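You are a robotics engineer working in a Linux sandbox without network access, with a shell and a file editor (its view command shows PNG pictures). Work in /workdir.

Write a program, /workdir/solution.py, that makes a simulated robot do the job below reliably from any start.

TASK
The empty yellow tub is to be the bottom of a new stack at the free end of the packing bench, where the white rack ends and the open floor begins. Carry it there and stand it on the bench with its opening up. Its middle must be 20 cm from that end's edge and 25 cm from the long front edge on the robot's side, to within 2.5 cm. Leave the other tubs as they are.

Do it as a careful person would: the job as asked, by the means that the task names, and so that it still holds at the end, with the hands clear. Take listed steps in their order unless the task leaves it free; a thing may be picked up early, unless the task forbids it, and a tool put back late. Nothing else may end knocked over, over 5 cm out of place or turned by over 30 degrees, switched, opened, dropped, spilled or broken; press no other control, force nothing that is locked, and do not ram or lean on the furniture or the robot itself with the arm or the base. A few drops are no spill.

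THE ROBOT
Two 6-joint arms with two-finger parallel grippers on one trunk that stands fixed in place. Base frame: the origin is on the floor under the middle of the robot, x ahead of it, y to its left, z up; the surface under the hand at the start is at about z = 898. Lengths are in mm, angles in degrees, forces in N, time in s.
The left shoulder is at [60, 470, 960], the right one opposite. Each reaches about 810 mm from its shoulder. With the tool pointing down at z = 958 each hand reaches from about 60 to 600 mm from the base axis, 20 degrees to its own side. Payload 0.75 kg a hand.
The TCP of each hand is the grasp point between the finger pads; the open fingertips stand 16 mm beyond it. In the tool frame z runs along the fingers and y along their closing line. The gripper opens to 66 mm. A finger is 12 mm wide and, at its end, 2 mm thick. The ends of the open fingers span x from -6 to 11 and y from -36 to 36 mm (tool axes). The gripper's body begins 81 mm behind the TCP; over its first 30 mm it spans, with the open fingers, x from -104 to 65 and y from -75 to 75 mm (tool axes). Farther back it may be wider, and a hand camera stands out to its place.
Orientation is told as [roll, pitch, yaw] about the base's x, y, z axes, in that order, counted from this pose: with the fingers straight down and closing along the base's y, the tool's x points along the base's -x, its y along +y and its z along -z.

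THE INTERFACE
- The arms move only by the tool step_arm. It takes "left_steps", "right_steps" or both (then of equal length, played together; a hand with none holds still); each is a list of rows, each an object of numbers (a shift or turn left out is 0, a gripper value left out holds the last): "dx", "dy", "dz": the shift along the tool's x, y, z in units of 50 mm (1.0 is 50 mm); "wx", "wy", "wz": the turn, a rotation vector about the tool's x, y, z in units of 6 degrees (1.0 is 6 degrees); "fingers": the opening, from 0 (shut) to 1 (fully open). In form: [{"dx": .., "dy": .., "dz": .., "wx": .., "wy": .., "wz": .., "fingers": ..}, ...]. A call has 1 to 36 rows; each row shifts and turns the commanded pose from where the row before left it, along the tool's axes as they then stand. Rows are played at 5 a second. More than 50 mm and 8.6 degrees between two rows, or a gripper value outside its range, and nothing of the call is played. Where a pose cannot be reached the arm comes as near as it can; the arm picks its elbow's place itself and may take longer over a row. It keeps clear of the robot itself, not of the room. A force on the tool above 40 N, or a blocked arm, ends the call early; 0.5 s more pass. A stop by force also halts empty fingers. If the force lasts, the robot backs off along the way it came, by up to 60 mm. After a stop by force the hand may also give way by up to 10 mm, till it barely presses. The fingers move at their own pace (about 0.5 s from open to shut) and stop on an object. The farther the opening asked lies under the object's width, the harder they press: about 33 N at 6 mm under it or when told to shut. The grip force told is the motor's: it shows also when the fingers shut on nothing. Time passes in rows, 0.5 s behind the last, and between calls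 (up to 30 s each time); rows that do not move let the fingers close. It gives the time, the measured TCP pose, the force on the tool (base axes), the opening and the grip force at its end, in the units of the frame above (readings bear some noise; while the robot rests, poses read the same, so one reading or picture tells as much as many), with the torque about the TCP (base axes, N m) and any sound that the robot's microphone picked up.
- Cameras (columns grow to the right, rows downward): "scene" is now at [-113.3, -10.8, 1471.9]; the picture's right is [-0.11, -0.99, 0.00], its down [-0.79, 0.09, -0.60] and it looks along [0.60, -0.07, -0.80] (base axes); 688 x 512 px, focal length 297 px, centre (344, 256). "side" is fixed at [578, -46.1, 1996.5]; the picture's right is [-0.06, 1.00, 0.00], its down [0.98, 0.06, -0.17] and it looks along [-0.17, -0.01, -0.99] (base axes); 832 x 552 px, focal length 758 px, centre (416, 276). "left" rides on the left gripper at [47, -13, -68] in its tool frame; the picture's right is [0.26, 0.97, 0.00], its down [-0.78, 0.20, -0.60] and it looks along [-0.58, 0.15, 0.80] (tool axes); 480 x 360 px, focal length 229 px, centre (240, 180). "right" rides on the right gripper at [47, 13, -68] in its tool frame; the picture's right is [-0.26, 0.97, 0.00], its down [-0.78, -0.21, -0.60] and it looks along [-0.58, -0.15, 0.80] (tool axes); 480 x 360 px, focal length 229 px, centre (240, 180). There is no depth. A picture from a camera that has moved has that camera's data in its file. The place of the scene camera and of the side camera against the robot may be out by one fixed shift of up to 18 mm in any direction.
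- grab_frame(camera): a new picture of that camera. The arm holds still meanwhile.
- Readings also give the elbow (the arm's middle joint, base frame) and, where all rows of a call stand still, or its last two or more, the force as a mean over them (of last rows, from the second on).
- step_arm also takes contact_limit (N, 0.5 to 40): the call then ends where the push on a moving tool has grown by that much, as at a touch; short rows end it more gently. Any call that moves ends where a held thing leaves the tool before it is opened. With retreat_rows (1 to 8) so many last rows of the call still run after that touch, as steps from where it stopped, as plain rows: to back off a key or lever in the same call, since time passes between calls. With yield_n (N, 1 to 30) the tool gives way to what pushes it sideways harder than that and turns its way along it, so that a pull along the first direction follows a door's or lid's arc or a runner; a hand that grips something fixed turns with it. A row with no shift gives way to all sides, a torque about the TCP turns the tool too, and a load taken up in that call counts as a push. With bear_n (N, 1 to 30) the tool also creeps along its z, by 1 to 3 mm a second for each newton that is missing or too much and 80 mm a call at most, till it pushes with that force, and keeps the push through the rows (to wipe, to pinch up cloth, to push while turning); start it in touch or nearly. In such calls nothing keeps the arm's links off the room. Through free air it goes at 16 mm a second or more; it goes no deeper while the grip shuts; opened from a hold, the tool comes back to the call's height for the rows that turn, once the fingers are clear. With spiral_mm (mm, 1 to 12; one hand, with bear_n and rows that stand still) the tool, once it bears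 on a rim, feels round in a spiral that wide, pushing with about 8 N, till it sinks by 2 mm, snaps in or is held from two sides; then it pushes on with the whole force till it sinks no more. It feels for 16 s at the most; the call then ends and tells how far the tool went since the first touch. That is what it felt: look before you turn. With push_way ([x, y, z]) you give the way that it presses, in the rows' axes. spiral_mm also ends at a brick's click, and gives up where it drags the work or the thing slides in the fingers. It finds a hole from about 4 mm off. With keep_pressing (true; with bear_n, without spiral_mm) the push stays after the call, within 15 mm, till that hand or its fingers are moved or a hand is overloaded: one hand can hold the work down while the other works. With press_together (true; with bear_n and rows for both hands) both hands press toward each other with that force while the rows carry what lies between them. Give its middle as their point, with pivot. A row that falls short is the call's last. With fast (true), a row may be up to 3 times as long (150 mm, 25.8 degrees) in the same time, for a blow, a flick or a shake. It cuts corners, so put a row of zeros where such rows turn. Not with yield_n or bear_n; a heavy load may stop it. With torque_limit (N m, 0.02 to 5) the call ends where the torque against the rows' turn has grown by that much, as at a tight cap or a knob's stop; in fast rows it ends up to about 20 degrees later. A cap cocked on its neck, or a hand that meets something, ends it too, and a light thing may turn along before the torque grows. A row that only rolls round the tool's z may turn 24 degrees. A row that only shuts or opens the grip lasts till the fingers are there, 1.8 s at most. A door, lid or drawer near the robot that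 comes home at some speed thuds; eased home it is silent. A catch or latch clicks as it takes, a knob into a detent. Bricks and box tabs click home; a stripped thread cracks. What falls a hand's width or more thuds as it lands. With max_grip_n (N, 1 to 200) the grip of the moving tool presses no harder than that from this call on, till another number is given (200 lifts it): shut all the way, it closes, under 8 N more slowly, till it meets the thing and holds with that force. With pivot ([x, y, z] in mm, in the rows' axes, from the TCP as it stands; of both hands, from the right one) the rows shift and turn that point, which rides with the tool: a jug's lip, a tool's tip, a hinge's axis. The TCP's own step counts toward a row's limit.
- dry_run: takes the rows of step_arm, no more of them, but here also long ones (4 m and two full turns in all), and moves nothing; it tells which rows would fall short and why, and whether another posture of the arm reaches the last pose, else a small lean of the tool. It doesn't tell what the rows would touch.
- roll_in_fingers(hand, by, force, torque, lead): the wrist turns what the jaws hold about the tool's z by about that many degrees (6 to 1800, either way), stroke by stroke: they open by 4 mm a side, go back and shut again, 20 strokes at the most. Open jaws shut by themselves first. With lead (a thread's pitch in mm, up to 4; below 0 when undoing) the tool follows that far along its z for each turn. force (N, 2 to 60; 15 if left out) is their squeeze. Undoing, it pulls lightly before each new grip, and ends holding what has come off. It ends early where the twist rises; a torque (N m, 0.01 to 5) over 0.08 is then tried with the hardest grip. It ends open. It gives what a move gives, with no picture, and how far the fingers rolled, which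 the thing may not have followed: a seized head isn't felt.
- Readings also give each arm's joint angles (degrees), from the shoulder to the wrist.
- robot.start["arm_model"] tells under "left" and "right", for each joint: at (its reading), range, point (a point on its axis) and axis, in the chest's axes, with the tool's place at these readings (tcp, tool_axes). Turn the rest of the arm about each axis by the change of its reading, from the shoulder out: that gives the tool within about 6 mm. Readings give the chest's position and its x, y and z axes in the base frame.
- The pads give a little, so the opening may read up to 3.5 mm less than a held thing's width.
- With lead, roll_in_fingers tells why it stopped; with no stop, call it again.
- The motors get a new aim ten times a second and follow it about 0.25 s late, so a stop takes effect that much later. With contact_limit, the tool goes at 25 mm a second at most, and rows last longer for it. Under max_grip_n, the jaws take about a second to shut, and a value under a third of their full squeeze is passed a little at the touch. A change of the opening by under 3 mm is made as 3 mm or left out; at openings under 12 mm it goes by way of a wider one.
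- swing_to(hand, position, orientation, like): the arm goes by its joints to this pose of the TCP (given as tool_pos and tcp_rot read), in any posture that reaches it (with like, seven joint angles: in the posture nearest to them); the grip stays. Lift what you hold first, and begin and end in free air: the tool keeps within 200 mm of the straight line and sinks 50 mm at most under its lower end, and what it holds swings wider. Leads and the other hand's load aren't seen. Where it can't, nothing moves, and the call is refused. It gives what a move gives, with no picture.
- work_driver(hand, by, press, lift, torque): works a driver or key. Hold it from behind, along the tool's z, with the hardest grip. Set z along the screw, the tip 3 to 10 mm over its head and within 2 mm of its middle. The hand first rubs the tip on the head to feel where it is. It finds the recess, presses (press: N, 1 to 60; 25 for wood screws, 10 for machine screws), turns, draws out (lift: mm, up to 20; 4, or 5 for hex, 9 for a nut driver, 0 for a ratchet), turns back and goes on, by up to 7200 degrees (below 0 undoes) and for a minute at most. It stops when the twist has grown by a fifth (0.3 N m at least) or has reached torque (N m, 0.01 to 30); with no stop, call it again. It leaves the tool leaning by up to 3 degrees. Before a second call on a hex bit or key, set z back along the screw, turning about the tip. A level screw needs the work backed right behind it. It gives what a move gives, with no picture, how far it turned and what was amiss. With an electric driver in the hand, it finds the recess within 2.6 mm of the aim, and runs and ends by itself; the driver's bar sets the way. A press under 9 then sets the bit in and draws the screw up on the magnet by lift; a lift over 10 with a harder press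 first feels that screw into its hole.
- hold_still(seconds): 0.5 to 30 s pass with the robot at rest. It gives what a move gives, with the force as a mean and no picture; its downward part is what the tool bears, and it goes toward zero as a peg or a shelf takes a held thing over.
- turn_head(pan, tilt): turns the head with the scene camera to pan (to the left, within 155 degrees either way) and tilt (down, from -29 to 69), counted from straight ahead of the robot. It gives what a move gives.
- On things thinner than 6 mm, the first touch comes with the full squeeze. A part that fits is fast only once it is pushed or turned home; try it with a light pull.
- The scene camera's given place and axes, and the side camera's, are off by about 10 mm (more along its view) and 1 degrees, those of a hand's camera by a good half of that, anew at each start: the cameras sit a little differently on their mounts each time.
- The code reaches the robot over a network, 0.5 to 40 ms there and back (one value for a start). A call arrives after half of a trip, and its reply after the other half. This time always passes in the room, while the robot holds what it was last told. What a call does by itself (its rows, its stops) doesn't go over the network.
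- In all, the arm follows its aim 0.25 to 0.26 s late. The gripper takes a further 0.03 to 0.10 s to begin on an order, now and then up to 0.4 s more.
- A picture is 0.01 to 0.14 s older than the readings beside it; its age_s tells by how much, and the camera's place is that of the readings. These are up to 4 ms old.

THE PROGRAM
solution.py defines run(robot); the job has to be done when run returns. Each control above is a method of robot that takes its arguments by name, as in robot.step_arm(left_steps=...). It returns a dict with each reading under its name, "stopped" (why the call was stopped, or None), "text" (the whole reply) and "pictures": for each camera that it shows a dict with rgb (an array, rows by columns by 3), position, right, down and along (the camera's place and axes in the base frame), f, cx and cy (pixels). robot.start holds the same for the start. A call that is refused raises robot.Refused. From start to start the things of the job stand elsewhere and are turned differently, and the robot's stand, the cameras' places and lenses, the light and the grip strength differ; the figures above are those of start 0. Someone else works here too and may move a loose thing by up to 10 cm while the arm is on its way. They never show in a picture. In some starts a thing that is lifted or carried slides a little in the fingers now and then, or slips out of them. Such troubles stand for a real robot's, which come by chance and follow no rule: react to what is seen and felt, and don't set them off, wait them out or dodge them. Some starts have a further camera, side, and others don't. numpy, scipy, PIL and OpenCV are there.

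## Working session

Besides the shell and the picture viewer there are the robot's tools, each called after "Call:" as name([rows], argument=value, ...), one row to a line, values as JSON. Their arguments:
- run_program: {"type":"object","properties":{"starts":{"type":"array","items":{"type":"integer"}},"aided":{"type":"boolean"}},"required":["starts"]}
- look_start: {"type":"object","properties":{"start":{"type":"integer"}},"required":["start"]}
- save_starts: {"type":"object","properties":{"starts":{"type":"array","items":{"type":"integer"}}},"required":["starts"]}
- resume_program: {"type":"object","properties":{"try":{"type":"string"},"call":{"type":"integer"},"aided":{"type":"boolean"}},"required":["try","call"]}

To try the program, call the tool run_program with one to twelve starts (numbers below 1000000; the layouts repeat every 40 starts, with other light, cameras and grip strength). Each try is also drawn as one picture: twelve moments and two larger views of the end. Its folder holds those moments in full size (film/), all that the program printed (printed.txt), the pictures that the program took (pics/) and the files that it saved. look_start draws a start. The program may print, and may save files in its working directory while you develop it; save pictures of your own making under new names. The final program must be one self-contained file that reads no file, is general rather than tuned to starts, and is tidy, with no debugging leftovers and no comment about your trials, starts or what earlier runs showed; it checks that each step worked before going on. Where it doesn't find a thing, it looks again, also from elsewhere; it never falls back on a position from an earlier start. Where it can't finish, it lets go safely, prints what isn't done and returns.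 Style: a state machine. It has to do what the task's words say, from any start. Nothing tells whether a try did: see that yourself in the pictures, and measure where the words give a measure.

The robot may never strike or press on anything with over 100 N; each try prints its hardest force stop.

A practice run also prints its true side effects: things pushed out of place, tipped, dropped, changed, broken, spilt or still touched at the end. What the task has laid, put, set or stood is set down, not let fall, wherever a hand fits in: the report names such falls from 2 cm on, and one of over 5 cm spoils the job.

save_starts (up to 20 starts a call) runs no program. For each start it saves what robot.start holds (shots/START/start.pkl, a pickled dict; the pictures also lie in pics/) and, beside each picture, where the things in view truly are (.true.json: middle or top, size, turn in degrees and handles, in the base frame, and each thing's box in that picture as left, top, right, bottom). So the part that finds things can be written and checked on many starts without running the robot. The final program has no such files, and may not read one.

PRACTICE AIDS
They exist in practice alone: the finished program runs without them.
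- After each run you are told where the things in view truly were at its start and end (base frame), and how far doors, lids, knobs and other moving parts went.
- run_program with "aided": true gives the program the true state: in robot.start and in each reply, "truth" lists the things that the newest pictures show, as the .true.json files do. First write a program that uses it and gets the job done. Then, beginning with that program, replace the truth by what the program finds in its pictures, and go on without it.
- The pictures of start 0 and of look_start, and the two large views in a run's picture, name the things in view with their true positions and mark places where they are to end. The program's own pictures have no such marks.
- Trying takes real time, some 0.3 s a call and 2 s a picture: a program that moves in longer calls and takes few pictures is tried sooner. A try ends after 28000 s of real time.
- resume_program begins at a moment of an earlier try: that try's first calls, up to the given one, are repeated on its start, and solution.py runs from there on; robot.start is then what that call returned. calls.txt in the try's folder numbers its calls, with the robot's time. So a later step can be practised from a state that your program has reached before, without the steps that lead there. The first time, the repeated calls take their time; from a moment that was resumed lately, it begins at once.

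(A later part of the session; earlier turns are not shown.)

Call:
run_program(starts=[0,1,2,3,4,5,6,7,10,13,17,19], aided=true)

```text
start 0: the program ran to its end; ended at 70 s after 54 calls; force stops 0; side effects: none; picture: runs/003_start0/film.png
truly, at the start (base frame, mm): storage tub middle [488.0, -253.0, 965.0], turned 2.0 degrees; packing bench top [555.0, -528.0, 898.0], turned -88.0 degrees; storage tub middle [457.0, -667.0, 965.0], turned -95.0 degrees; storage tub middle [452.0, -1084.0, 965.0], turned 91.0 degrees; storage tub middle [696.0, -680.0, 965.0], turned 88.0 degrees
truly, at the end (base frame, mm): storage tub middle [524.0, 154.0, 965.0], turned 2.0 degrees; packing bench top [555.0, -528.0, 898.0], turned -88.0 degrees; storage tub middle [457.0, -667.0, 965.0], turned -95.0 degrees
 T view2 {'name': 'storage tub', 'centre': [447.0, 7.0, 965.0], 'size': [315.0, 215.0, 134.0], 'yaw': 1.0, 'tilt': 0, 'foot_top_z': [898.0, 1031.0]}
view3 cmd [ 429.7  116.6 1072.6] [-10.6 -19.7   4.6] t 49.5 [427.8, 117.9, 1079.1] [-11.3, -19.9, 4.7] [0.6, -1.9, 6.7] [0.39, 0.28, 0.06] 66.0 0.0 None []
   T view3 {'name': 'storage tub', 'centre': [447.0, 7.0, 965.0], 'size': [315.0, 215.0, 134.0], 'yaw': 1.0, 'tilt': 0, 'foot_top_z': [898.0, 1031.0]}
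down cmd [ 445.3  104.2 1001. ] [-10.6 -19.7   4.6] t 52.0 [443.7, 104.1, 1008.1] [-11.3, -19.7, 4.6] [0.8, -1.9, 6.1] [0.23, 0.39, 0.09] 66.0 0.0 None []
shut cmd [ 445.3  104.2 1001. ] [-10.6 -19.7   4.6] t 53.5 [444.4, 104.9, 1006.9] [-11.6, -19.5, 5.4] [-2.4, 1.8, 3.0] [-0.15, 0.19, 0.04] 5.9 33.1 None []
   T shut {'name': 'storage tub', 'centre': [447.0, 0.0, 965.0], 'size': [315.0, 215.0, 134.0], 'yaw': 1.0, 'tilt': 0, 'foot_top_z': [898.0, 1032.0]}
lift cmd [ 445.3  104.2 1051. ] [-10.6 -19.7   4.6] t 55.9 [444.2, 107.3, 1049.6] [-10.3, -19.3, 4.4] [-13.9, 15.3, -10.5] [0.0, -0.36, 0.0] 5.1 32.9 None []
   T lift {'name': 'storage tub', 'centre': [448.0, 7.0, 1001.0], 'size': [315.0, 215.0, 134.0], 'yaw': 1.0, 'tilt': 5, 'foot_top_z': [925.0, 1076.0]}
carry cmd [ 519.2  257.9 1051. ] [-10.6 -19.7   4.6] t 59.2 [520.1, 257.2, 1033.7] [-10.0, -17.5, 4.2] [19.1, -9.3, 3.5] [0.3, 0.47, -0.02] 7.0 33.1 None []
   T carry {'name': 'storage tub', 'centre': [523.0, 159.0, 973.0], 'size': [315.0, 215.0, 134.0], 'yaw': 2.0, 'tilt': 6, 'foot_top_z': [896.0, 1050.0]}
lower cmd [519.2 257.9 998. ] [-10.6 -19.7   4.6] t 61.9 [521.4, 258.7, 1015.0] [-12.4, -20.9, 5.8] [9.3, -3.1, 17.8] [-0.14, 0.39, 0.02] 7.3 33.4 None []
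open cmd [519.2 257.9 998. ] [-10.6 -19.7   4.6] t 63.6 [518.7, 259.2, 1003.9] [-11.5, -19.8, 5.0] [1.2, 0.4, 4.0] [-0.05, 0.12, -0.06] 52.4 0.0 None []
up cmd [ 484.8  273.6 1090.5] [-10.6 -19.7   4.6] t 66.0 [486.9, 274.4, 1076.6] [-10.3, -17.8, 4.6] [1.9, -1.5, -7.3] [-0.2, -0.36, -0.01] 52.4 0.1 None []
up cmd [ 484.8  273.6 1120. ] [-10.6 -19.7   4.6] t 67.2 [485.9, 274.8, 1112.5] [-10.7, -18.5, 4.7] [-5.9, 2.5, -9.1] [-0.22, -0.39, 0.01] 66.0 0.1 None []
park cmd [ 250.  560. 1150.] [0. 0. 0.] t 69.7 [254.3, 562.5, 1146.7] [-1.6, 0.1, -0.2] [9.8, 4.3, 5.7] [0.09, -0.38, 0.05] 66.0 0.1 None []
DST [520.94288875 160.73098026 898.        ]
   T after_left {'name': 'storage tub', 'centre': [524.0, 154.0, 965.0], 'size': [315.0, 215.0, 134.0], 'yaw': 2.0, 'tilt': 0, 'foot_top_z': [898.0, 1031.0]}

start 1: the program ran to its end; ended at 67 s after 54 calls; force stops 0; side effects: none; picture: runs/003_start1/film.png
truly, at the start (base frame, mm): storage tub middle [487.0, -329.0, 974.0], turned -4.0 degrees; packing bench top [515.0, -745.0, 908.0], turned -94.0 degrees; storage tub middle [402.0, -873.0, 974.0], turned -101.0 degrees
truly, at the end (base frame, mm): storage tub middle [485.0, 55.0, 974.0], turned -5.0 degrees; packing bench top [515.0, -745.0, 908.0], turned -94.0 degrees; storage tub middle [402.0, -873.0, 974.0], turned -101.0 degrees
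ame': 'storage tub', 'centre': [480.0, 6.0, 974.0], 'size': [331.0, 213.0, 132.0], 'yaw': -6.0, 'tilt': 0, 'foot_top_z': [908.0, 1040.0]}
view3 cmd [ 476.1  115.9 1081.6] [-10.6 -19.7  -2.4] t 47.6 [472.8, 114.1, 1085.6] [-10.1, -20.1, -2.7] [4.5, -3.9, 8.0] [0.34, 0.28, 0.03] 66.0 0.2 None []
   T view3 {'name': 'storage tub', 'centre': [480.0, 6.0, 974.0], 'size': [331.0, 213.0, 132.0], 'yaw': -6.0, 'tilt': 0, 'foot_top_z': [908.0, 1040.0]}
down cmd [ 489.9   99.9 1000. ] [-10.6 -19.7  -2.4] t 50.3 [489.4, 98.6, 1004.8] [-10.2, -20.0, -2.8] [3.7, -5.1, 7.6] [0.24, 0.37, 0.02] 66.0 0.1 None []
shut cmd [ 489.9   99.9 1000. ] [-10.6 -19.7  -2.4] t 51.8 [489.6, 98.9, 1002.5] [-10.2, -20.0, -2.8] [5.8, -5.2, 5.8] [0.1, 0.12, -0.03] 2.6 29.0 None []
   T shut {'name': 'storage tub', 'centre': [480.0, 3.0, 974.0], 'size': [331.0, 213.0, 132.0], 'yaw': -6.0, 'tilt': 0, 'foot_top_z': [908.0, 1041.0]}
lift cmd [ 489.9   99.9 1050. ] [-10.6 -19.7  -2.4] t 54.2 [488.7, 101.2, 1043.2] [-9.2, -19.2, -3.2] [-20.8, 19.2, -15.0] [0.1, -0.33, 0.02] 2.6 29.4 None []
   T lift {'name': 'storage tub', 'centre': [481.0, 5.0, 1013.0], 'size': [331.0, 213.0, 132.0], 'yaw': -5.0, 'tilt': 2, 'foot_top_z': [941.0, 1084.0]}
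carry cmd [ 490.9  153.8 1050. ] [-10.6 -19.7  -2.4] t 55.9 [492.6, 152.0, 1027.4] [-8.2, -17.9, -3.4] [20.6, -16.4, 4.3] [0.59, 0.28, 0.06] 2.6 28.7 None []
   T carry {'name': 'storage tub', 'centre': [485.0, 56.0, 996.0], 'size': [331.0, 213.0, 132.0], 'yaw': -4.0, 'tilt': 3, 'foot_top_z': [920.0, 1072.0]}
lower cmd [490.9 153.8 997. ] [-10.6 -19.7  -2.4] t 58.7 [492.0, 151.8, 1001.7] [-10.5, -20.1, -2.5] [12.4, -9.0, 14.1] [0.17, 0.82, -0.15] 2.6 29.4 None []
open cmd [490.9 153.8 997. ] [-10.6 -19.7  -2.4] t 61.0 [491.3, 151.1, 1001.5] [-10.7, -20.0, -2.4] [-0.3, -1.4, 0.5] [0.01, -0.08, 0.0] 52.8 0.1 None []
up cmd [ 458.6  173.6 1089.5] [-10.6 -19.7  -2.4] t 63.4 [460.6, 173.2, 1072.5] [-8.8, -18.4, -2.8] [1.2, 1.1, -7.6] [-0.22, -0.17, -0.05] 52.8 0.0 None []
up cmd [ 458.6  173.6 1120. ] [-10.6 -19.7  -2.4] t 64.3 [459.0, 174.3, 1110.5] [-9.3, -19.2, -2.8] [-7.7, 6.0, -10.9] [-0.23, -0.2, -0.05] 65.7 0.0 None []
park cmd [ 250.  560. 1150.] [0. 0. 0.] t 67.2 [251.3, 559.2, 1148.1] [-0.8, -0.1, -0.1] [3.8, 1.0, -2.9] [0.07, -0.37, 0.04] 65.7 0.0 None []
DST [481.0610925   59.85384302 908.        ]
   T after_left {'name': 'storage tub', 'centre': [485.0, 55.0, 974.0], 'size': [331.0, 213.0, 132.0], 'yaw': -5.0, 'tilt': 0, 'foot_top_z': [908.0, 1040.0]}

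start 2: the program ran to its end; ended at 70 s after 54 calls; force stops 0; side effects: none; picture: runs/003_start2/film.png
truly, at the start (base frame, mm): storage tub middle [485.0, -271.0, 968.0], turned 1.0 degrees; packing bench top [517.0, -656.0, 898.0], turned -89.0 degrees
truly, at the end (base frame, mm): storage tub middle [419.0, 46.0, 968.0], turned 1.0 degrees; packing bench top [517.0, -656.0, 898.0], turned -89.0 degrees; storage tub middle [415.0, -793.0, 968.0], turned -96.0 degrees
 0.1 None []
   T view2 {'name': 'storage tub', 'centre': [418.0, 2.0, 968.0], 'size': [317.0, 218.0, 139.0], 'yaw': 0.0, 'tilt': 0, 'foot_top_z': [898.0, 1038.0]}
view3 cmd [ 410.2  119.7 1080.1] [-18.3  -9.5   3.1] t 50.4 [410.7, 123.2, 1088.8] [-19.4, -9.5, 3.5] [2.8, -1.0, 6.9] [0.37, 0.29, -0.03] 66.1 0.1 None []
   T view3 {'name': 'storage tub', 'centre': [418.0, 2.0, 968.0], 'size': [317.0, 218.0, 139.0], 'yaw': 0.0, 'tilt': 0, 'foot_top_z': [898.0, 1038.0]}
down cmd [418.  93. 998.] [-18.3  -9.5   3.1] t 53.2 [418.1, 93.9, 1006.4] [-19.4, -9.6, 3.2] [3.3, -1.9, 6.6] [0.28, 0.31, -0.07] 66.1 0.1 None []
shut cmd [418.  93. 998.] [-18.3  -9.5   3.1] t 54.7 [418.0, 94.1, 1004.2] [-19.0, -9.8, 3.2] [8.3, -6.2, 10.1] [0.62, 0.43, -0.05] 3.4 32.8 None []
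   T shut {'name': 'storage tub', 'centre': [421.0, -9.0, 976.0], 'size': [317.0, 218.0, 139.0], 'yaw': 1.0, 'tilt': 6, 'foot_top_z': [896.0, 1056.0]}
lift cmd [ 418.   93. 1048.] [-18.3  -9.5   3.1] t 57.1 [416.6, 94.7, 1043.5] [-18.2, -9.1, 2.6] [-13.1, 12.8, -11.4] [-0.04, -0.16, 0.01] 3.4 32.8 None []
   T lift {'name': 'storage tub', 'centre': [419.0, -8.0, 1014.0], 'size': [317.0, 218.0, 139.0], 'yaw': 1.0, 'tilt': 5, 'foot_top_z': [934.0, 1095.0]}
carry cmd [ 414.5  151.  1048. ] [-18.3  -9.5   3.1] t 58.9 [415.0, 150.8, 1032.8] [-17.2, -8.0, 2.7] [16.5, -13.7, 2.0] [0.65, 0.25, -0.01] 3.4 33.0 None []
   T carry {'name': 'storage tub', 'centre': [417.0, 49.0, 1002.0], 'size': [317.0, 218.0, 139.0], 'yaw': 1.0, 'tilt': 4, 'foot_top_z': [920.0, 1084.0]}
lower cmd [414.5 151.  995. ] [-18.3  -9.5   3.1] t 61.6 [416.6, 151.5, 1003.6] [-19.3, -10.1, 3.2] [7.3, -5.1, 13.2] [0.59, 0.15, -0.03] 3.4 33.4 None []
open cmd [414.5 151.  995. ] [-18.3  -9.5   3.1] t 64.0 [416.5, 151.4, 1003.6] [-19.3, -10.1, 3.2] [0.8, -1.2, 1.4] [0.24, 0.08, -0.03] 52.4 0.0 None []
up cmd [ 397.1  181.4 1088.7] [-18.3  -9.5   3.1] t 66.3 [397.6, 180.5, 1077.7] [-18.1, -8.0, 2.7] [0.6, -1.6, -7.5] [-0.27, -0.29, 0.0] 52.4 0.0 None []
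up cmd [ 397.1  181.4 1120. ] [-18.3  -9.5   3.1] t 67.3 [396.3, 181.4, 1112.3] [-18.4, -8.4, 2.9] [-4.4, 1.6, -9.6] [-0.32, -0.23, 0.0] 65.5 0.0 None []
park cmd [ 250.  560. 1150.] [0. 0. 0.] t 70.0 [251.7, 562.0, 1143.8] [-2.0, 0.2, -0.1] [-0.8, -2.1, -8.1] [0.01, -0.31, 0.03] 65.5 0.1 None []
DST [414.4886235   59.99086171 898.        ]
   T after_left {'name': 'storage tub', 'centre': [419.0, 46.0, 968.0], 'size': [317.0, 218.0, 139.0], 'yaw': 1.0, 'tilt': 0, 'foot_top_z': [898.0, 1038.0]}

start 3: the program ran to its end; ended at 68 s after 54 calls; force stops 0; side effects: none; picture: runs/003_start3/film.png
truly, at the start (base frame, mm): storage tub middle [527.0, -220.0, 966.0], turned -5.0 degrees; packing bench top [536.0, -603.0, 897.0], turned -95.0 degrees; storage tub middle [421.0, -730.0, 966.0], turned -102.0 degrees; storage tub middle [657.0, -772.0, 966.0], turned 81.0 degrees; storage tub middle [365.0, -1143.0, 966.0], turned 84.0 degrees
truly, at the end (base frame, mm): storage tub middle [595.0, 74.0, 966.0], turned -5.0 degrees; packing bench top [536.0, -603.0, 897.0], turned -95.0 degrees; storage tub middle [421.0, -730.0, 966.0], turned -102.0 degrees
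tub', 'centre': [506.0, -1.0, 966.0], 'size': [333.0, 214.0, 138.0], 'yaw': -9.0, 'tilt': 0, 'foot_top_z': [897.0, 1035.0]}
view3 cmd [ 508.8  115.1 1075.2] [-19.1 -19.   -2.6] t 48.9 [510.6, 117.7, 1083.6] [-20.0, -19.1, -2.1] [1.5, -1.5, 7.0] [0.23, 0.31, -0.03] 66.1 0.0 None []
   T view3 {'name': 'storage tub', 'centre': [506.0, -1.0, 966.0], 'size': [333.0, 214.0, 138.0], 'yaw': -9.0, 'tilt': 0, 'foot_top_z': [897.0, 1035.0]}
down cmd [ 520.4   90.1 1005. ] [-19.1 -19.   -2.6] t 51.5 [520.4, 91.3, 1013.3] [-19.9, -19.1, -2.4] [3.1, -2.0, 6.7] [0.18, 0.36, -0.05] 66.1 0.0 None []
shut cmd [ 520.4   90.1 1005. ] [-19.1 -19.   -2.6] t 53.0 [520.8, 91.7, 1011.3] [-19.6, -19.0, -2.6] [-3.8, 2.8, 2.7] [0.39, 0.25, -0.03] 4.6 32.6 None []
   T shut {'name': 'storage tub', 'centre': [512.0, -8.0, 973.0], 'size': [333.0, 214.0, 138.0], 'yaw': -6.0, 'tilt': 5, 'foot_top_z': [895.0, 1051.0]}
lift cmd [ 520.4   90.1 1055. ] [-19.1 -19.   -2.6] t 55.3 [519.5, 92.8, 1052.8] [-19.0, -18.4, -3.0] [-22.3, 17.7, -13.3] [0.0, -0.3, -0.04] 4.6 32.5 None []
   T lift {'name': 'storage tub', 'centre': [511.0, -6.0, 1013.0], 'size': [333.0, 214.0, 138.0], 'yaw': -6.0, 'tilt': 4, 'foot_top_z': [935.0, 1092.0]}
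carry cmd [ 600.6  175.9 1055. ] [-19.1 -19.   -2.6] t 57.8 [600.9, 176.5, 1050.6] [-19.2, -18.2, -2.6] [-28.9, 12.2, -14.6] [0.26, -0.42, 0.17] 4.6 32.4 None []
   T carry {'name': 'storage tub', 'centre': [591.0, 77.0, 1012.0], 'size': [333.0, 214.0, 138.0], 'yaw': -5.0, 'tilt': 5, 'foot_top_z': [932.0, 1092.0]}
lower cmd [ 600.6  175.9 1002. ] [-19.1 -19.   -2.6] t 60.5 [604.4, 177.6, 1010.1] [-20.2, -19.4, -1.7] [18.5, -7.7, 16.8] [0.55, 0.41, 0.1] 4.6 32.8 None []
open cmd [ 600.6  175.9 1002. ] [-19.1 -19.   -2.6] t 62.0 [602.6, 177.4, 1005.5] [-19.8, -18.9, -2.1] [6.3, -2.1, 6.9] [0.1, 0.4, -0.03] 52.5 0.2 None []
up cmd [ 571.3  209.9 1091.4] [-19.1 -19.   -2.6] t 64.4 [575.6, 208.4, 1068.3] [-18.8, -16.5, -2.8] [0.9, -0.4, -8.8] [-0.02, -0.4, 0.05] 52.5 0.0 None []
up cmd [ 571.3  209.9 1120. ] [-19.1 -19.   -2.6] t 65.2 [569.9, 210.9, 1121.7] [-19.7, -18.7, -2.7] [-25.0, 9.7, -14.3] [-0.05, -0.31, 0.06] 65.5 0.0 None []
park cmd [ 250.  560. 1150.] [0. 0. 0.] t 68.1 [255.3, 563.3, 1146.4] [-1.8, 0.2, -0.2] [9.4, 4.4, 6.8] [0.06, -0.35, -0.01] 65.5 0.0 None []
DST [586.13193764  84.74780176 897.        ]
   T after_left {'name': 'storage tub', 'centre': [595.0, 74.0, 966.0], 'size': [333.0, 214.0, 138.0], 'yaw': -5.0, 'tilt': 0, 'foot_top_z': [897.0, 1035.0]}

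start 4: the program ran to its end; ended at 81 s after 66 calls; force stops 0; side effects: none; picture: runs/003_start4/film.png
truly, at the start (base frame, mm): storage tub middle [529.0, -389.0, 961.0], turned 0.0 degrees; packing bench top [563.0, -615.0, 895.0], turned -90.0 degrees; storage tub middle [461.0, -751.0, 961.0], turned -97.0 degrees
truly, at the end (base frame, mm): storage tub middle [550.0, 75.0, 961.0], turned -3.0 degrees; packing bench top [563.0, -615.0, 895.0], turned -90.0 degrees; storage tub middle [461.0, -751.0, 961.0], turned -97.0 degrees
66.0 0.0 None []
   T view2 {'name': 'storage tub', 'centre': [474.0, 13.0, 961.0], 'size': [315.0, 208.0, 131.0], 'yaw': -1.0, 'tilt': 0, 'foot_top_z': [895.0, 1027.0]}
view3 cmd [ 468.1  122.8 1070. ] [-14.2  -9.7   1.4] t 60.7 [469.2, 125.8, 1058.6] [-15.1, -9.8, 1.8] [6.1, -3.5, 8.0] [0.3, 0.35, 0.0] 66.0 0.1 None []
   T view3 {'name': 'storage tub', 'centre': [474.0, 13.0, 961.0], 'size': [315.0, 208.0, 131.0], 'yaw': -1.0, 'tilt': 0, 'foot_top_z': [895.0, 1027.0]}
down cmd [475.6 104.5 997. ] [-14.2  -9.7   1.4] t 63.2 [475.6, 106.6, 985.3] [-15.1, -9.8, 1.6] [4.9, -2.9, 8.0] [0.25, 0.36, -0.05] 66.0 0.0 None []
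shut cmd [475.6 104.5 997. ] [-14.2  -9.7   1.4] t 64.8 [475.7, 106.7, 983.7] [-15.1, -9.8, 1.6] [5.4, -3.8, 7.6] [0.48, 0.37, -0.01] 2.3 29.1 None []
   T shut {'name': 'storage tub', 'centre': [471.0, 13.0, 966.0], 'size': [315.0, 208.0, 131.0], 'yaw': -3.0, 'tilt': 3, 'foot_top_z': [894.0, 1038.0]}
lift cmd [ 475.6  104.5 1047. ] [-14.2  -9.7   1.4] t 67.1 [473.7, 108.2, 1023.6] [-14.3, -9.0, 1.3] [-19.1, 15.9, -11.8] [-0.1, -0.26, 0.04] 2.3 29.6 None []
   T lift {'name': 'storage tub', 'centre': [469.0, 15.0, 1005.0], 'size': [315.0, 208.0, 131.0], 'yaw': -3.0, 'tilt': 3, 'foot_top_z': [932.0, 1077.0]}
carry cmd [ 554.6  166.  1047. ] [-14.2  -9.7   1.4] t 69.5 [552.7, 168.6, 1024.0] [-14.3, -9.0, 1.5] [-28.7, 15.5, -14.1] [0.15, -0.46, 0.11] 2.3 29.6 None []
   T carry {'name': 'storage tub', 'centre': [548.0, 75.0, 1005.0], 'size': [315.0, 208.0, 131.0], 'yaw': -3.0, 'tilt': 3, 'foot_top_z': [932.0, 1078.0]}
lower cmd [554.6 166.  994. ] [-14.2  -9.7   1.4] t 72.2 [555.0, 168.3, 983.5] [-15.1, -10.1, 1.7] [18.0, -7.8, 17.9] [0.68, 0.57, -0.1] 2.3 28.5 None []
open cmd [554.6 166.  994. ] [-14.2  -9.7   1.4] t 74.6 [555.0, 168.4, 983.6] [-15.1, -10.1, 1.6] [5.4, -3.0, 3.4] [0.27, 0.28, -0.02] 52.9 0.1 None []
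up cmd [ 537.7  190.1 1089.6] [-14.2  -9.7   1.4] t 76.9 [538.0, 189.6, 1050.1] [-13.8, -7.8, 1.2] [-3.6, 1.9, -10.5] [-0.11, -0.46, 0.06] 52.9 0.0 None []
up cmd [ 537.7  190.1 1120. ] [-14.2  -9.7   1.4] t 77.8 [536.0, 191.7, 1101.1] [-14.8, -9.5, 1.2] [-25.2, 12.4, -17.2] [-0.06, -0.34, 0.09] 66.0 0.0 None []
park cmd [ 250.  560. 1150.] [0. 0. 0.] t 80.7 [253.4, 563.0, 1124.4] [-1.7, -0.2, -0.2] [10.4, 4.1, 6.5] [0.12, -0.44, 0.0] 66.0 0.0 None []
DST [553.   74.5 895. ]
   T after_left {'name': 'storage tub', 'centre': [550.0, 75.0, 961.0], 'size': [315.0, 208.0, 131.0], 'yaw': -3.0, 'tilt': 0, 'foot_top_z': [895.0, 1027.0]}

start 5: the program ran to its end; ended at 70 s after 54 calls; force stops 0; side effects: none; picture: runs/003_start5/film.png
truly, at the start (base frame, mm): storage tub middle [498.0, -286.0, 976.0], turned -3.0 degrees; packing bench top [513.0, -573.0, 910.0], turned -93.0 degrees
truly, at the end (base frame, mm): storage tub middle [545.0, 115.0, 976.0], turned 0.0 degrees; packing bench top [513.0, -573.0, 910.0], turned -93.0 degrees; storage tub middle [403.0, -704.0, 976.0], turned -100.0 degrees
storage tub', 'centre': [457.0, 6.0, 976.0], 'size': [313.0, 212.0, 132.0], 'yaw': -3.0, 'tilt': 0, 'foot_top_z': [910.0, 1042.0]}
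view3 cmd [ 447.3  115.  1083.6] [-10.6 -19.7   0.6] t 50.8 [445.9, 116.1, 1090.0] [-11.4, -20.2, 0.9] [1.3, -3.3, 8.1] [0.39, 0.22, 0.07] 65.9 0.0 None []
   T view3 {'name': 'storage tub', 'centre': [457.0, 6.0, 976.0], 'size': [313.0, 212.0, 132.0], 'yaw': -3.0, 'tilt': 0, 'foot_top_z': [910.0, 1042.0]}
down cmd [ 462.1  103.3 1022. ] [-10.6 -19.7   0.6] t 53.1 [461.0, 104.5, 1030.6] [-11.5, -20.1, 0.8] [2.8, -2.3, 7.5] [0.23, 0.34, -0.01] 65.9 0.1 None []
shut cmd [ 462.1  103.3 1022. ] [-10.6 -19.7   0.6] t 54.7 [462.4, 104.4, 1029.7] [-11.6, -20.3, 0.5] [7.9, -9.0, 12.9] [0.34, 0.28, -0.06] 7.6 31.9 None []
   T shut {'name': 'storage tub', 'centre': [458.0, 5.0, 976.0], 'size': [313.0, 212.0, 132.0], 'yaw': -2.0, 'tilt': 0, 'foot_top_z': [910.0, 1042.0]}
lift cmd [ 462.1  103.3 1072. ] [-10.6 -19.7   0.6] t 57.0 [461.6, 106.2, 1070.0] [-10.6, -19.6, 0.4] [-17.4, 17.5, -14.2] [0.08, -0.36, 0.0] 7.6 31.7 None []
   T lift {'name': 'storage tub', 'centre': [459.0, 9.0, 1012.0], 'size': [313.0, 212.0, 132.0], 'yaw': -1.0, 'tilt': 3, 'foot_top_z': [940.0, 1083.0]}
carry cmd [ 544.2  213.4 1072. ] [-10.6 -19.7   0.6] t 60.0 [542.9, 216.8, 1069.0] [-10.9, -19.1, 0.6] [-19.7, 9.4, -12.0] [0.26, -0.28, 0.08] 7.6 31.7 None []
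   T carry {'name': 'storage tub', 'centre': [541.0, 119.0, 1013.0], 'size': [313.0, 212.0, 132.0], 'yaw': -1.0, 'tilt': 2, 'foot_top_z': [942.0, 1083.0]}
lower cmd [ 544.2  213.4 1019. ] [-10.6 -19.7   0.6] t 62.7 [545.8, 214.8, 1027.9] [-11.8, -20.2, 1.1] [11.8, -6.3, 15.7] [0.31, 0.44, -0.05] 7.4 31.8 None []
open cmd [ 544.2  213.4 1019. ] [-10.6 -19.7   0.6] t 64.1 [544.4, 215.0, 1024.5] [-11.4, -19.9, 1.0] [5.5, -2.0, 6.7] [0.11, 0.41, -0.05] 53.2 0.0 None []
up cmd [ 510.9  231.5 1111.5] [-10.6 -19.7   0.6] t 66.4 [512.9, 230.9, 1094.6] [-10.2, -17.8, 0.4] [-1.7, 0.2, -9.4] [-0.12, -0.4, -0.01] 53.2 0.2 None []
up cmd [ 510.9  231.5 1120. ] [-10.6 -19.7   0.6] t 67.6 [512.3, 232.2, 1107.7] [-10.5, -18.1, 0.5] [-5.2, 1.7, -10.8] [-0.08, -0.39, 0.01] 65.9 0.0 None []
park cmd [ 250.  560. 1150.] [0. 0. 0.] t 70.4 [252.3, 561.8, 1147.0] [-1.8, -0.1, 0.0] [9.4, 3.7, 8.2] [0.06, -0.4, 0.06] 65.9 0.0 None []
DST [539.09934648 116.07842378 910.        ]
   T after_left {'name': 'storage tub', 'centre': [545.0, 115.0, 976.0], 'size': [313.0, 212.0, 132.0], 'yaw': 0.0, 'tilt': 0, 'foot_top_z': [910.0, 1042.0]}

start 6: the program ran to its end; ended at 77 s after 60 calls; force stops 0; side effects: none; picture: runs/003_start6/film.png
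truly, at the start (base frame, mm): storage tub middle [472.0, -410.0, 964.0], turned -7.0 degrees; packing bench top [490.0, -627.0, 894.0], turned -97.0 degrees; storage tub middle [372.0, -751.0, 964.0], turned -104.0 degrees
truly, at the end (base frame, mm): storage tub middle [567.0, 64.0, 964.0], turned -3.0 degrees; packing bench top [490.0, -627.0, 894.0], turned -97.0 degrees; storage tub middle [371.0, -757.0, 964.0], turned -103.0 degrees
  T view2 {'name': 'storage tub', 'centre': [476.0, 0.0, 964.0], 'size': [319.0, 215.0, 139.0], 'yaw': -4.0, 'tilt': 0, 'foot_top_z': [894.0, 1033.0]}
view3 cmd [ 468.5  113.5 1074. ] [-14.9 -19.4   1. ] t 57.3 [465.9, 114.6, 1065.5] [-15.8, -19.7, 1.1] [-0.3, -1.5, 4.7] [0.3, 0.21, 0.05] 66.1 0.0 None []
   T view3 {'name': 'storage tub', 'centre': [476.0, 0.0, 964.0], 'size': [319.0, 215.0, 139.0], 'yaw': -4.0, 'tilt': 0, 'foot_top_z': [894.0, 1033.0]}
down cmd [482.5  92.3 993. ] [-14.9 -19.4   1. ] t 60.0 [481.4, 94.6, 986.3] [-16.0, -19.7, 1.3] [2.4, -1.0, 5.8] [0.14, 0.33, 0.0] 66.1 0.0 None []
shut cmd [482.5  92.3 993. ] [-14.9 -19.4   1. ] t 61.5 [481.2, 94.5, 984.0] [-15.9, -19.8, 1.0] [2.4, -1.9, 4.2] [0.19, -0.08, 0.06] 1.9 32.8 None []
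   T shut {'name': 'storage tub', 'centre': [481.0, 0.0, 971.0], 'size': [319.0, 215.0, 139.0], 'yaw': -1.0, 'tilt': 5, 'foot_top_z': [892.0, 1050.0]}
lift cmd [ 482.5   92.3 1043. ] [-14.9 -19.4   1. ] t 63.9 [479.9, 96.7, 1020.5] [-14.7, -18.8, 0.7] [-12.9, 10.7, -9.3] [0.12, -0.3, 0.02] 1.9 32.9 None []
   T lift {'name': 'storage tub', 'centre': [481.0, 2.0, 1006.0], 'size': [319.0, 215.0, 139.0], 'yaw': -1.0, 'tilt': 4, 'foot_top_z': [926.0, 1085.0]}
carry cmd [ 570.6  150.9 1043. ] [-14.9 -19.4   1. ] t 66.4 [568.2, 153.5, 1023.4] [-15.2, -18.8, 0.9] [-24.4, 12.7, -11.3] [0.22, -0.34, 0.09] 1.9 33.1 None []
   T carry {'name': 'storage tub', 'centre': [569.0, 58.0, 1009.0], 'size': [319.0, 215.0, 139.0], 'yaw': -1.0, 'tilt': 5, 'foot_top_z': [928.0, 1091.0]}
lower cmd [570.6 150.9 990. ] [-14.9 -19.4   1. ] t 69.1 [570.7, 152.8, 983.8] [-16.0, -20.1, 1.3] [13.8, -6.9, 14.9] [0.57, 0.43, -0.08] 1.9 33.3 None []
open cmd [570.6 150.9 990. ] [-14.9 -19.4   1. ] t 70.6 [569.4, 152.9, 980.4] [-15.9, -19.7, 1.4] [0.6, -0.5, 5.5] [0.26, 0.17, -0.06] 53.2 0.1 None []
up cmd [ 538.   175.9 1081.2] [-14.9 -19.4   1. ] t 72.9 [537.5, 176.2, 1045.2] [-14.5, -17.5, 0.7] [-0.3, -1.5, -7.5] [-0.01, -0.3, 0.01] 53.2 0.2 None []
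up cmd [ 538.   175.9 1120. ] [-14.9 -19.4   1. ] t 73.8 [534.1, 178.6, 1106.4] [-16.0, -19.3, 1.3] [-19.3, 11.4, -12.5] [-0.2, -0.14, -0.02] 66.1 0.1 None []
park cmd [ 250.  560. 1150.] [0. 0. 0.] t 77.0 [251.3, 564.9, 1127.8] [-2.0, -0.1, -0.1] [8.4, 2.6, 6.9] [0.01, -0.37, 0.0] 66.1 0.1 None []
DST [564.10345076  58.57926499 894.        ]
   T after_left {'name': 'storage tub', 'centre': [567.0, 64.0, 964.0], 'size': [319.0, 215.0, 139.0], 'yaw': -3.0, 'tilt': 0, 'foot_top_z': [894.0, 1033.0]}

start 7: the program ran to its end; ended at 76 s after 60 calls; force stops 0; side effects: none; picture: runs/003_start7/film.png
truly, at the start (base frame, mm): storage tub middle [513.0, -140.0, 978.0], turned 7.0 degrees; packing bench top [620.0, -548.0, 909.0], turned -83.0 degrees; storage tub middle [533.0, -696.0, 979.0], turned -90.0 degrees
truly, at the end (base frame, mm): storage tub middle [531.0, 137.0, 978.0], turned 9.0 degrees; packing bench top [620.0, -548.0, 909.0], turned -83.0 degrees; storage tub middle [533.0, -696.0, 979.0], turned -90.0 degrees
{'name': 'storage tub', 'centre': [465.0, -2.0, 978.0], 'size': [327.0, 211.0, 139.0], 'yaw': 7.0, 'tilt': 0, 'foot_top_z': [909.0, 1048.0]}
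view3 cmd [ 443.7  107.4 1091. ] [-14.2  -9.7   9.4] t 55.9 [446.4, 107.1, 1088.0] [-14.0, -9.2, 9.6] [14.8, -12.4, 11.4] [0.38, 0.36, 0.02] 66.0 0.0 None []
   T view3 {'name': 'storage tub', 'centre': [465.0, -2.0, 978.0], 'size': [327.0, 211.0, 139.0], 'yaw': 7.0, 'tilt': 0, 'foot_top_z': [909.0, 1048.0]}
down cmd [ 453.4   92.8 1028. ] [-14.2  -9.7   9.4] t 58.3 [453.2, 95.4, 1034.6] [-15.0, -9.9, 9.7] [4.0, -3.4, 8.6] [0.3, 0.4, -0.05] 66.0 0.0 None []
shut cmd [ 453.4   92.8 1028. ] [-14.2  -9.7   9.4] t 59.8 [452.9, 95.6, 1032.3] [-14.9, -9.9, 9.5] [-3.9, 4.3, 0.5] [0.01, -0.11, -0.07] 7.0 33.3 None []
   T shut {'name': 'storage tub', 'centre': [465.0, -2.0, 979.0], 'size': [327.0, 211.0, 139.0], 'yaw': 7.0, 'tilt': 1, 'foot_top_z': [909.0, 1050.0]}
lift cmd [ 453.4   92.8 1078. ] [-14.2  -9.7   9.4] t 62.1 [452.7, 95.7, 1074.9] [-14.0, -9.3, 9.2] [-22.0, 20.8, -18.4] [-0.1, -0.2, 0.04] 6.9 33.1 None []
   T lift {'name': 'storage tub', 'centre': [465.0, -1.0, 1021.0], 'size': [327.0, 211.0, 139.0], 'yaw': 8.0, 'tilt': 0, 'foot_top_z': [950.0, 1091.0]}
carry cmd [ 514.4  229.9 1078. ] [-14.2  -9.7   9.4] t 65.3 [517.6, 230.1, 1058.0] [-13.2, -7.8, 9.4] [27.6, -12.6, 5.8] [0.39, 0.01, 0.04] 6.3 32.8 None []
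   T carry {'name': 'storage tub', 'centre': [529.0, 134.0, 1005.0], 'size': [327.0, 211.0, 139.0], 'yaw': 8.0, 'tilt': 2, 'foot_top_z': [929.0, 1081.0]}
lower cmd [ 514.4  229.9 1025. ] [-14.2  -9.7   9.4] t 68.0 [517.2, 233.9, 1028.8] [-14.9, -10.0, 10.0] [19.2, -8.0, 14.7] [0.56, 0.53, 0.02] 6.1 33.6 None []
open cmd [ 514.4  229.9 1025. ] [-14.2  -9.7   9.4] t 70.2 [516.8, 234.1, 1028.6] [-14.8, -9.9, 9.9] [3.2, -1.2, 2.5] [0.31, 0.36, -0.04] 52.6 0.2 None []
up cmd [ 494.3  251.5 1120.6] [-14.2  -9.7   9.4] t 72.5 [497.6, 251.7, 1102.9] [-13.5, -7.9, 9.1] [-1.6, -0.1, -11.2] [-0.12, -0.46, 0.07] 52.6 0.0 None []
up cmd [ 494.3  251.5 1120.6] [-14.2  -9.7   9.4] t 73.4 [497.4, 251.8, 1104.5] [-13.7, -7.8, 9.4] [-4.3, 1.0, -10.9] [-0.1, -0.49, 0.06] 65.7 0.1 None []
park cmd [ 250.  560. 1150.] [0. 0. 0.] t 76.0 [253.7, 564.4, 1143.4] [-1.7, 0.0, -0.2] [10.6, 4.0, 9.8] [0.16, -0.47, 0.03] 65.7 0.0 None []
DST [526.04562621 135.14187812 909.        ]
   T after_left {'name': 'storage tub', 'centre': [531.0, 137.0, 978.0], 'size': [327.0, 211.0, 139.0], 'yaw': 9.0, 'tilt': 0, 'foot_top_z': [909.0, 1048.0]}

start 10: the program ran to its end; ended at 72 s after 54 calls; force stops 0; side effects: none; picture: runs/003_start10/film.png
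truly, at the start (base frame, mm): storage tub middle [570.0, -379.0, 975.0], turned 4.0 degrees; packing bench top [606.0, -555.0, 906.0], turned -86.0 degrees; storage tub middle [513.0, -698.0, 975.0], turned -93.0 degrees; storage tub middle [523.0, -1114.0, 975.0], turned 93.0 degrees
truly, at the end (base frame, mm): storage tub middle [559.0, 127.0, 975.0], turned 9.0 degrees; packing bench top [606.0, -555.0, 906.0], turned -86.0 degrees; storage tub middle [513.0, -698.0, 975.0], turned -93.0 degrees
  T view2 {'name': 'storage tub', 'centre': [480.0, 7.0, 975.0], 'size': [326.0, 216.0, 137.0], 'yaw': 4.0, 'tilt': 0, 'foot_top_z': [906.0, 1043.0]}
view3 cmd [ 464.1  122.9 1085.1] [-18.3  -9.5   7.1] t 51.7 [463.3, 127.9, 1079.3] [-19.4, -9.7, 7.8] [3.3, -2.2, 7.7] [0.23, 0.37, -0.03] 66.0 0.0 None []
   T view3 {'name': 'storage tub', 'centre': [480.0, 7.0, 975.0], 'size': [326.0, 216.0, 137.0], 'yaw': 4.0, 'tilt': 0, 'foot_top_z': [906.0, 1043.0]}
down cmd [ 473.7   96.8 1003. ] [-18.3  -9.5   7.1] t 54.4 [475.3, 99.6, 997.7] [-19.3, -9.7, 7.5] [3.7, -1.8, 6.5] [0.23, 0.37, -0.05] 66.0 0.1 None []
shut cmd [ 473.7   96.8 1003. ] [-18.3  -9.5   7.1] t 55.9 [475.3, 99.5, 994.9] [-19.1, -9.7, 7.5] [2.7, -1.1, 4.2] [0.31, 0.06, 0.03] 2.6 22.7 None []
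   T shut {'name': 'storage tub', 'centre': [490.0, 2.0, 985.0], 'size': [326.0, 216.0, 137.0], 'yaw': 9.0, 'tilt': 8, 'foot_top_z': [903.0, 1067.0]}
lift cmd [ 473.7   96.8 1053. ] [-18.3  -9.5   7.1] t 58.3 [473.8, 100.4, 1036.9] [-18.5, -9.1, 7.2] [-16.9, 14.3, -11.0] [0.0, -0.2, -0.02] 2.6 23.0 None []
   T lift {'name': 'storage tub', 'centre': [488.0, 4.0, 1026.0], 'size': [326.0, 216.0, 137.0], 'yaw': 9.0, 'tilt': 7, 'foot_top_z': [944.0, 1108.0]}
carry cmd [ 541.6  221.9 1053. ] [-18.3  -9.5   7.1] t 61.2 [543.5, 224.0, 1022.5] [-17.8, -7.8, 7.1] [-11.2, 3.9, -11.1] [0.25, -0.35, 0.1] 2.6 23.4 None []
   T carry {'name': 'storage tub', 'centre': [557.0, 127.0, 1011.0], 'size': [326.0, 216.0, 137.0], 'yaw': 9.0, 'tilt': 6, 'foot_top_z': [926.0, 1095.0]}
lower cmd [ 541.6  221.9 1000. ] [-18.3  -9.5   7.1] t 64.0 [544.6, 223.9, 994.7] [-19.3, -9.9, 7.5] [14.4, -3.9, 15.9] [0.46, 0.62, -0.14] 2.6 22.6 None []
open cmd [ 541.6  221.9 1000. ] [-18.3  -9.5   7.1] t 65.5 [542.9, 223.2, 989.9] [-19.3, -9.5, 7.6] [4.8, -1.8, 6.3] [0.2, 0.4, -0.11] 53.0 0.1 None []
up cmd [ 522.2  251.1 1093.7] [-18.3  -9.5   7.1] t 67.8 [524.9, 250.9, 1063.5] [-18.3, -7.4, 6.9] [1.3, -1.1, -8.0] [-0.12, -0.38, 0.04] 53.0 0.0 None []
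up cmd [ 522.2  251.1 1120. ] [-18.3  -9.5   7.1] t 69.0 [522.8, 252.3, 1098.2] [-18.6, -8.3, 7.1] [-10.0, 3.7, -11.3] [-0.13, -0.35, 0.05] 66.0 0.1 None []
park cmd [ 250.  560. 1150.] [0. 0. 0.] t 71.8 [254.8, 561.0, 1131.8] [-1.8, -0.3, -0.1] [9.6, 3.3, 6.2] [0.08, -0.43, -0.02] 66.0 0.1 None []
DST [547.92727085 132.12284792 906.        ]
   T after_left {'name': 'storage tub', 'centre': [559.0, 127.0, 975.0], 'size': [326.0, 216.0, 137.0], 'yaw': 9.0, 'tilt': 0, 'foot_top_z': [906.0, 1043.0]}

start 13: the program ran to its end; ended at 66 s after 54 calls; force stops 0; side effects: none; picture: runs/003_start13/film.png
truly, at the start (base frame, mm): storage tub middle [434.0, -311.0, 961.0], turned -6.0 degrees; packing bench top [475.0, -666.0, 894.0], turned -96.0 degrees
truly, at the end (base frame, mm): storage tub middle [465.0, 62.0, 961.0], turned -3.0 degrees; packing bench top [475.0, -666.0, 894.0], turned -96.0 degrees; storage tub middle [359.0, -792.0, 961.0], turned -102.0 degrees
{'name': 'storage tub', 'centre': [453.0, 12.0, 961.0], 'size': [333.0, 211.0, 135.0], 'yaw': -4.0, 'tilt': 0, 'foot_top_z': [894.0, 1029.0]}
view3 cmd [ 445.2  120.7 1070.6] [-10.6 -19.7  -0.4] t 47.6 [443.6, 120.3, 1074.5] [-10.1, -20.2, -0.8] [1.0, -1.8, 6.9] [0.35, 0.23, 0.05] 65.9 0.1 None []
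   T view3 {'name': 'storage tub', 'centre': [453.0, 12.0, 961.0], 'size': [333.0, 211.0, 135.0], 'yaw': -4.0, 'tilt': 0, 'foot_top_z': [894.0, 1029.0]}
down cmd [459.5 105.2 989. ] [-10.6 -19.7  -0.4] t 50.3 [459.0, 105.3, 993.3] [-10.2, -20.0, -0.9] [1.7, -2.1, 7.9] [0.23, 0.37, 0.05] 65.9 0.0 None []
shut cmd [459.5 105.2 989. ] [-10.6 -19.7  -0.4] t 51.8 [459.2, 105.0, 992.6] [-10.2, -20.2, -1.1] [8.8, -9.5, 15.3] [0.5, 1.03, -0.17] 2.6 32.8 None []
   T shut {'name': 'storage tub', 'centre': [453.0, 14.0, 962.0], 'size': [333.0, 211.0, 135.0], 'yaw': -4.0, 'tilt': 1, 'foot_top_z': [894.0, 1031.0]}
lift cmd [ 459.5  105.2 1039. ] [-10.6 -19.7  -0.4] t 54.2 [458.4, 107.7, 1027.1] [-8.9, -19.3, -1.1] [-13.0, 11.7, -10.9] [0.15, -0.37, -0.01] 2.6 33.0 None []
   T lift {'name': 'storage tub', 'centre': [452.0, 16.0, 994.0], 'size': [333.0, 211.0, 135.0], 'yaw': -3.0, 'tilt': 1, 'foot_top_z': [922.0, 1066.0]}
carry cmd [ 467.3  152.9 1039. ] [-10.6 -19.7  -0.4] t 55.9 [469.1, 152.2, 1017.0] [-8.1, -18.0, -1.4] [17.8, -16.1, 1.5] [0.67, 0.18, 0.06] 2.6 33.1 None []
   T carry {'name': 'storage tub', 'centre': [463.0, 60.0, 984.0], 'size': [333.0, 211.0, 135.0], 'yaw': -3.0, 'tilt': 2, 'foot_top_z': [908.0, 1060.0]}
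lower cmd [467.3 152.9 986. ] [-10.6 -19.7  -0.4] t 58.7 [469.1, 152.9, 992.0] [-10.2, -20.4, -1.1] [9.9, -7.9, 14.3] [0.56, 0.98, -0.15] 2.6 32.7 None []
open cmd [467.3 152.9 986. ] [-10.6 -19.7  -0.4] t 60.2 [468.2, 153.6, 989.1] [-10.3, -20.1, -0.4] [3.4, -3.4, 5.9] [0.22, 0.37, 0.06] 52.9 0.0 None []
up cmd [ 434.3  171.6 1078.5] [-10.6 -19.7  -0.4] t 62.5 [435.6, 170.7, 1062.3] [-8.8, -18.5, -0.8] [-0.2, -0.2, -9.2] [-0.27, -0.26, -0.05] 52.9 0.0 None []
up cmd [ 434.3  171.6 1120. ] [-10.6 -19.7  -0.4] t 63.4 [434.9, 171.0, 1114.2] [-9.5, -19.6, -0.5] [-7.5, 7.2, -10.1] [-0.16, -0.31, 0.03] 65.9 0.0 None []
park cmd [ 250.  560. 1150.] [0. 0. 0.] t 66.1 [251.7, 557.8, 1148.2] [-0.8, 0.1, 0.0] [1.0, -0.6, -9.4] [0.06, -0.39, 0.03] 65.9 0.1 None []
DST [460.77538332  59.67131372 894.        ]
   T after_left {'name': 'storage tub', 'centre': [465.0, 62.0, 961.0], 'size': [333.0, 211.0, 135.0], 'yaw': -3.0, 'tilt': 0, 'foot_top_z': [894.0, 1029.0]}

start 17: the program ran to its end; ended at 71 s after 54 calls; force stops 0; side effects: none; picture: runs/003_start17/film.png
truly, at the start (base frame, mm): storage tub middle [609.0, -298.0, 973.0], turned -1.0 degrees; packing bench top [594.0, -570.0, 904.0], turned -91.0 degrees; storage tub middle [489.0, -705.0, 973.0], turned -98.0 degrees; storage tub middle [464.0, -1121.0, 973.0], turned 88.0 degrees
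truly, at the end (base frame, mm): storage tub middle [593.0, 115.0, 973.0], turned -3.0 degrees; packing bench top [594.0, -570.0, 904.0], turned -91.0 degrees; storage tub middle [489.0, -705.0, 973.0], turned -98.0 degrees
tub', 'centre': [572.0, -31.0, 973.0], 'size': [315.0, 212.0, 138.0], 'yaw': -3.0, 'tilt': 0, 'foot_top_z': [904.0, 1042.0]}
view3 cmd [ 570.2   83.9 1084.1] [-18.3  -9.5   0.1] t 50.3 [450.9, 89.9, 1098.0] [-15.8, -7.1, 0.2] [22.9, -21.2, 13.9] [0.2, 0.26, -0.03] 66.0 0.1 None []
   T view3 {'name': 'storage tub', 'centre': [572.0, -31.0, 973.0], 'size': [315.0, 212.0, 138.0], 'yaw': -3.0, 'tilt': 0, 'foot_top_z': [904.0, 1042.0]}
down cmd [ 576.9   63.4 1022. ] [-18.3  -9.5   0.1] t 52.7 [454.6, 71.1, 1037.4] [-15.9, -7.3, 0.2] [15.4, -13.8, 4.2] [0.08, 0.19, 0.02] 66.0 0.1 None []
shut cmd [ 576.9   63.4 1022. ] [-18.3  -9.5   0.1] t 54.2 [454.4, 71.5, 1035.0] [-15.6, -7.3, 0.2] [-2.7, 4.2, -2.7] [-0.33, -0.18, -0.02] 7.7 33.1 None []
   T shut {'name': 'storage tub', 'centre': [572.0, -32.0, 973.0], 'size': [315.0, 212.0, 138.0], 'yaw': -2.0, 'tilt': 0, 'foot_top_z': [904.0, 1042.0]}
lift cmd [ 576.9   63.4 1072. ] [-18.3  -9.5   0.1] t 56.6 [454.1, 72.9, 1098.9] [-16.2, -8.2, 0.3] [-21.2, 20.5, -18.1] [-0.05, -0.08, 0.02] 7.7 33.3 None []
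   T lift {'name': 'storage tub', 'centre': [543.0, -34.0, 1006.0], 'size': [315.0, 212.0, 138.0], 'yaw': -5.0, 'tilt': 16, 'foot_top_z': [893.0, 1118.0]}
carry cmd [ 601.   213.9 1072. ] [-18.3  -9.5   0.1] t 59.8 [480.2, 220.3, 1088.0] [-16.2, -6.8, 0.0] [21.9, -11.3, 8.4] [0.38, 0.35, -0.07] 7.5 32.9 None []
   T carry {'name': 'storage tub', 'centre': [572.0, 111.0, 1001.0], 'size': [315.0, 212.0, 138.0], 'yaw': -6.0, 'tilt': 14, 'foot_top_z': [895.0, 1107.0]}
lower cmd [ 601.   213.9 1019. ] [-18.3  -9.5   0.1] t 62.6 [477.7, 221.8, 1040.5] [-16.5, -7.5, -0.5] [18.0, -9.9, 5.9] [0.34, 0.06, -0.14] 7.3 33.1 None []
open cmd [ 601.   213.9 1019. ] [-18.3  -9.5   0.1] t 64.1 [477.8, 222.0, 1040.4] [-16.5, -7.4, 0.0] [10.4, -5.5, 1.7] [-0.13, 0.0, 0.01] 52.4 0.2 None []
up cmd [ 585.2  245.2 1112.7] [-18.3  -9.5   0.1] t 66.5 [465.4, 251.5, 1131.5] [-16.5, -6.9, -0.2] [-1.0, -0.1, -9.0] [-0.06, -0.35, 0.05] 52.4 0.0 None []
up cmd [ 585.2  245.2 1120. ] [-18.3  -9.5   0.1] t 67.7 [463.8, 252.2, 1146.1] [-16.7, -7.6, 0.2] [-8.1, 3.5, -11.2] [-0.1, -0.32, 0.07] 66.0 0.1 None []
park cmd [ 250.  560. 1150.] [0. 0. 0.] t 70.7 [126.5, 566.9, 1192.2] [-0.3, 0.4, -0.1] [2.4, 4.0, 1.2] [0.09, -0.22, -0.03] 66.0 0.1 None []
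DST [596.03495729 119.56950987 904.        ]
   T after_left {'name': 'storage tub', 'centre': [593.0, 115.0, 973.0], 'size': [315.0, 212.0, 138.0], 'yaw': -3.0, 'tilt': 0, 'foot_top_z': [904.0, 1042.0]}

start 19: the program ran to its end; ended at 74 s after 60 calls; force stops 0; side effects: none; picture: runs/003_start19/film.png
truly, at the start (base frame, mm): storage tub middle [480.0, -226.0, 978.0], turned 6.0 degrees; packing bench top [584.0, -570.0, 909.0], turned -84.0 degrees
truly, at the end (base frame, mm): storage tub middle [507.0, 113.0, 978.0], turned 6.0 degrees; packing bench top [584.0, -570.0, 909.0], turned -84.0 degrees; storage tub middle [496.0, -716.0, 978.0], turned -91.0 degrees
 {'name': 'storage tub', 'centre': [399.0, 61.0, 978.0], 'size': [334.0, 212.0, 137.0], 'yaw': 4.0, 'tilt': 0, 'foot_top_z': [909.0, 1046.0]}
view3 cmd [ 383.2  174.9 1088.1] [-18.3  -9.5   7.1] t 55.1 [383.7, 175.8, 1094.9] [-19.1, -9.6, 7.6] [2.9, -1.3, 6.0] [0.27, 0.35, -0.02] 65.9 0.0 None []
   T view3 {'name': 'storage tub', 'centre': [399.0, 61.0, 978.0], 'size': [334.0, 212.0, 137.0], 'yaw': 4.0, 'tilt': 0, 'foot_top_z': [909.0, 1046.0]}
down cmd [ 392.4  155.3 1026. ] [-18.3  -9.5   7.1] t 57.5 [393.0, 156.2, 1033.0] [-19.1, -9.6, 7.4] [2.9, -1.4, 7.0] [0.28, 0.29, -0.01] 65.9 0.1 None []
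shut cmd [ 392.4  155.3 1026. ] [-18.3  -9.5   7.1] t 59.0 [392.7, 156.0, 1031.3] [-19.1, -9.8, 7.0] [2.9, -1.5, 7.5] [0.4, 0.47, -0.15] 8.3 33.2 None []
   T shut {'name': 'storage tub', 'centre': [402.0, 61.0, 978.0], 'size': [334.0, 212.0, 137.0], 'yaw': 6.0, 'tilt': 0, 'foot_top_z': [909.0, 1047.0]}
lift cmd [ 392.4  155.3 1076. ] [-18.3  -9.5   7.1] t 61.4 [391.4, 157.5, 1072.8] [-18.1, -9.1, 7.1] [-10.7, 10.5, -5.7] [-0.13, -0.35, -0.05] 11.2 32.6 None []
   T lift {'name': 'storage tub', 'centre': [400.0, 73.0, 993.0], 'size': [334.0, 212.0, 137.0], 'yaw': 6.0, 'tilt': 11, 'foot_top_z': [905.0, 1080.0]}
carry cmd [ 495.4  208.9 1076. ] [-18.3  -9.5   7.1] t 63.9 [494.1, 212.1, 1073.4] [-18.0, -9.0, 7.2] [-19.2, 9.9, -7.6] [0.2, -0.38, 0.12] 11.2 33.1 None []
   T carry {'name': 'storage tub', 'centre': [503.0, 127.0, 995.0], 'size': [334.0, 212.0, 137.0], 'yaw': 5.0, 'tilt': 10, 'foot_top_z': [907.0, 1083.0]}
lower cmd [ 495.4  208.9 1023. ] [-18.3  -9.5   7.1] t 66.7 [496.9, 210.0, 1036.9] [-19.7, -10.3, 7.9] [11.8, -5.1, 18.6] [0.34, 0.49, 0.04] 9.9 33.4 None []
open cmd [ 495.4  208.9 1023. ] [-18.3  -9.5   7.1] t 68.0 [494.9, 210.8, 1027.3] [-19.0, -9.5, 7.5] [4.7, -1.3, 6.6] [0.16, 0.37, -0.07] 52.5 0.2 None []
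up cmd [ 475.9  238.1 1116.7] [-18.3  -9.5   7.1] t 70.3 [477.8, 238.1, 1101.5] [-17.8, -7.9, 6.9] [-0.9, -0.5, -9.0] [-0.14, -0.4, 0.1] 52.5 0.0 None []
up cmd [ 475.9  238.1 1120. ] [-18.3  -9.5   7.1] t 71.6 [477.3, 239.4, 1110.5] [-18.0, -8.0, 7.1] [-5.5, 2.9, -9.1] [-0.2, -0.37, 0.02] 65.6 0.1 None []
park cmd [ 250.  560. 1150.] [0. 0. 0.] t 74.1 [254.1, 560.2, 1144.7] [-1.7, 0.0, 0.1] [9.9, 4.2, 7.8] [0.07, -0.42, -0.02] 65.6 0.3 None []
DST [501.98240562 114.67756222 909.        ]
   T after_left {'name': 'storage tub', 'centre': [507.0, 113.0, 978.0], 'size': [334.0, 212.0, 137.0], 'yaw': 6.0, 'tilt': 0, 'foot_top_z': [909.0, 1046.0]}
```

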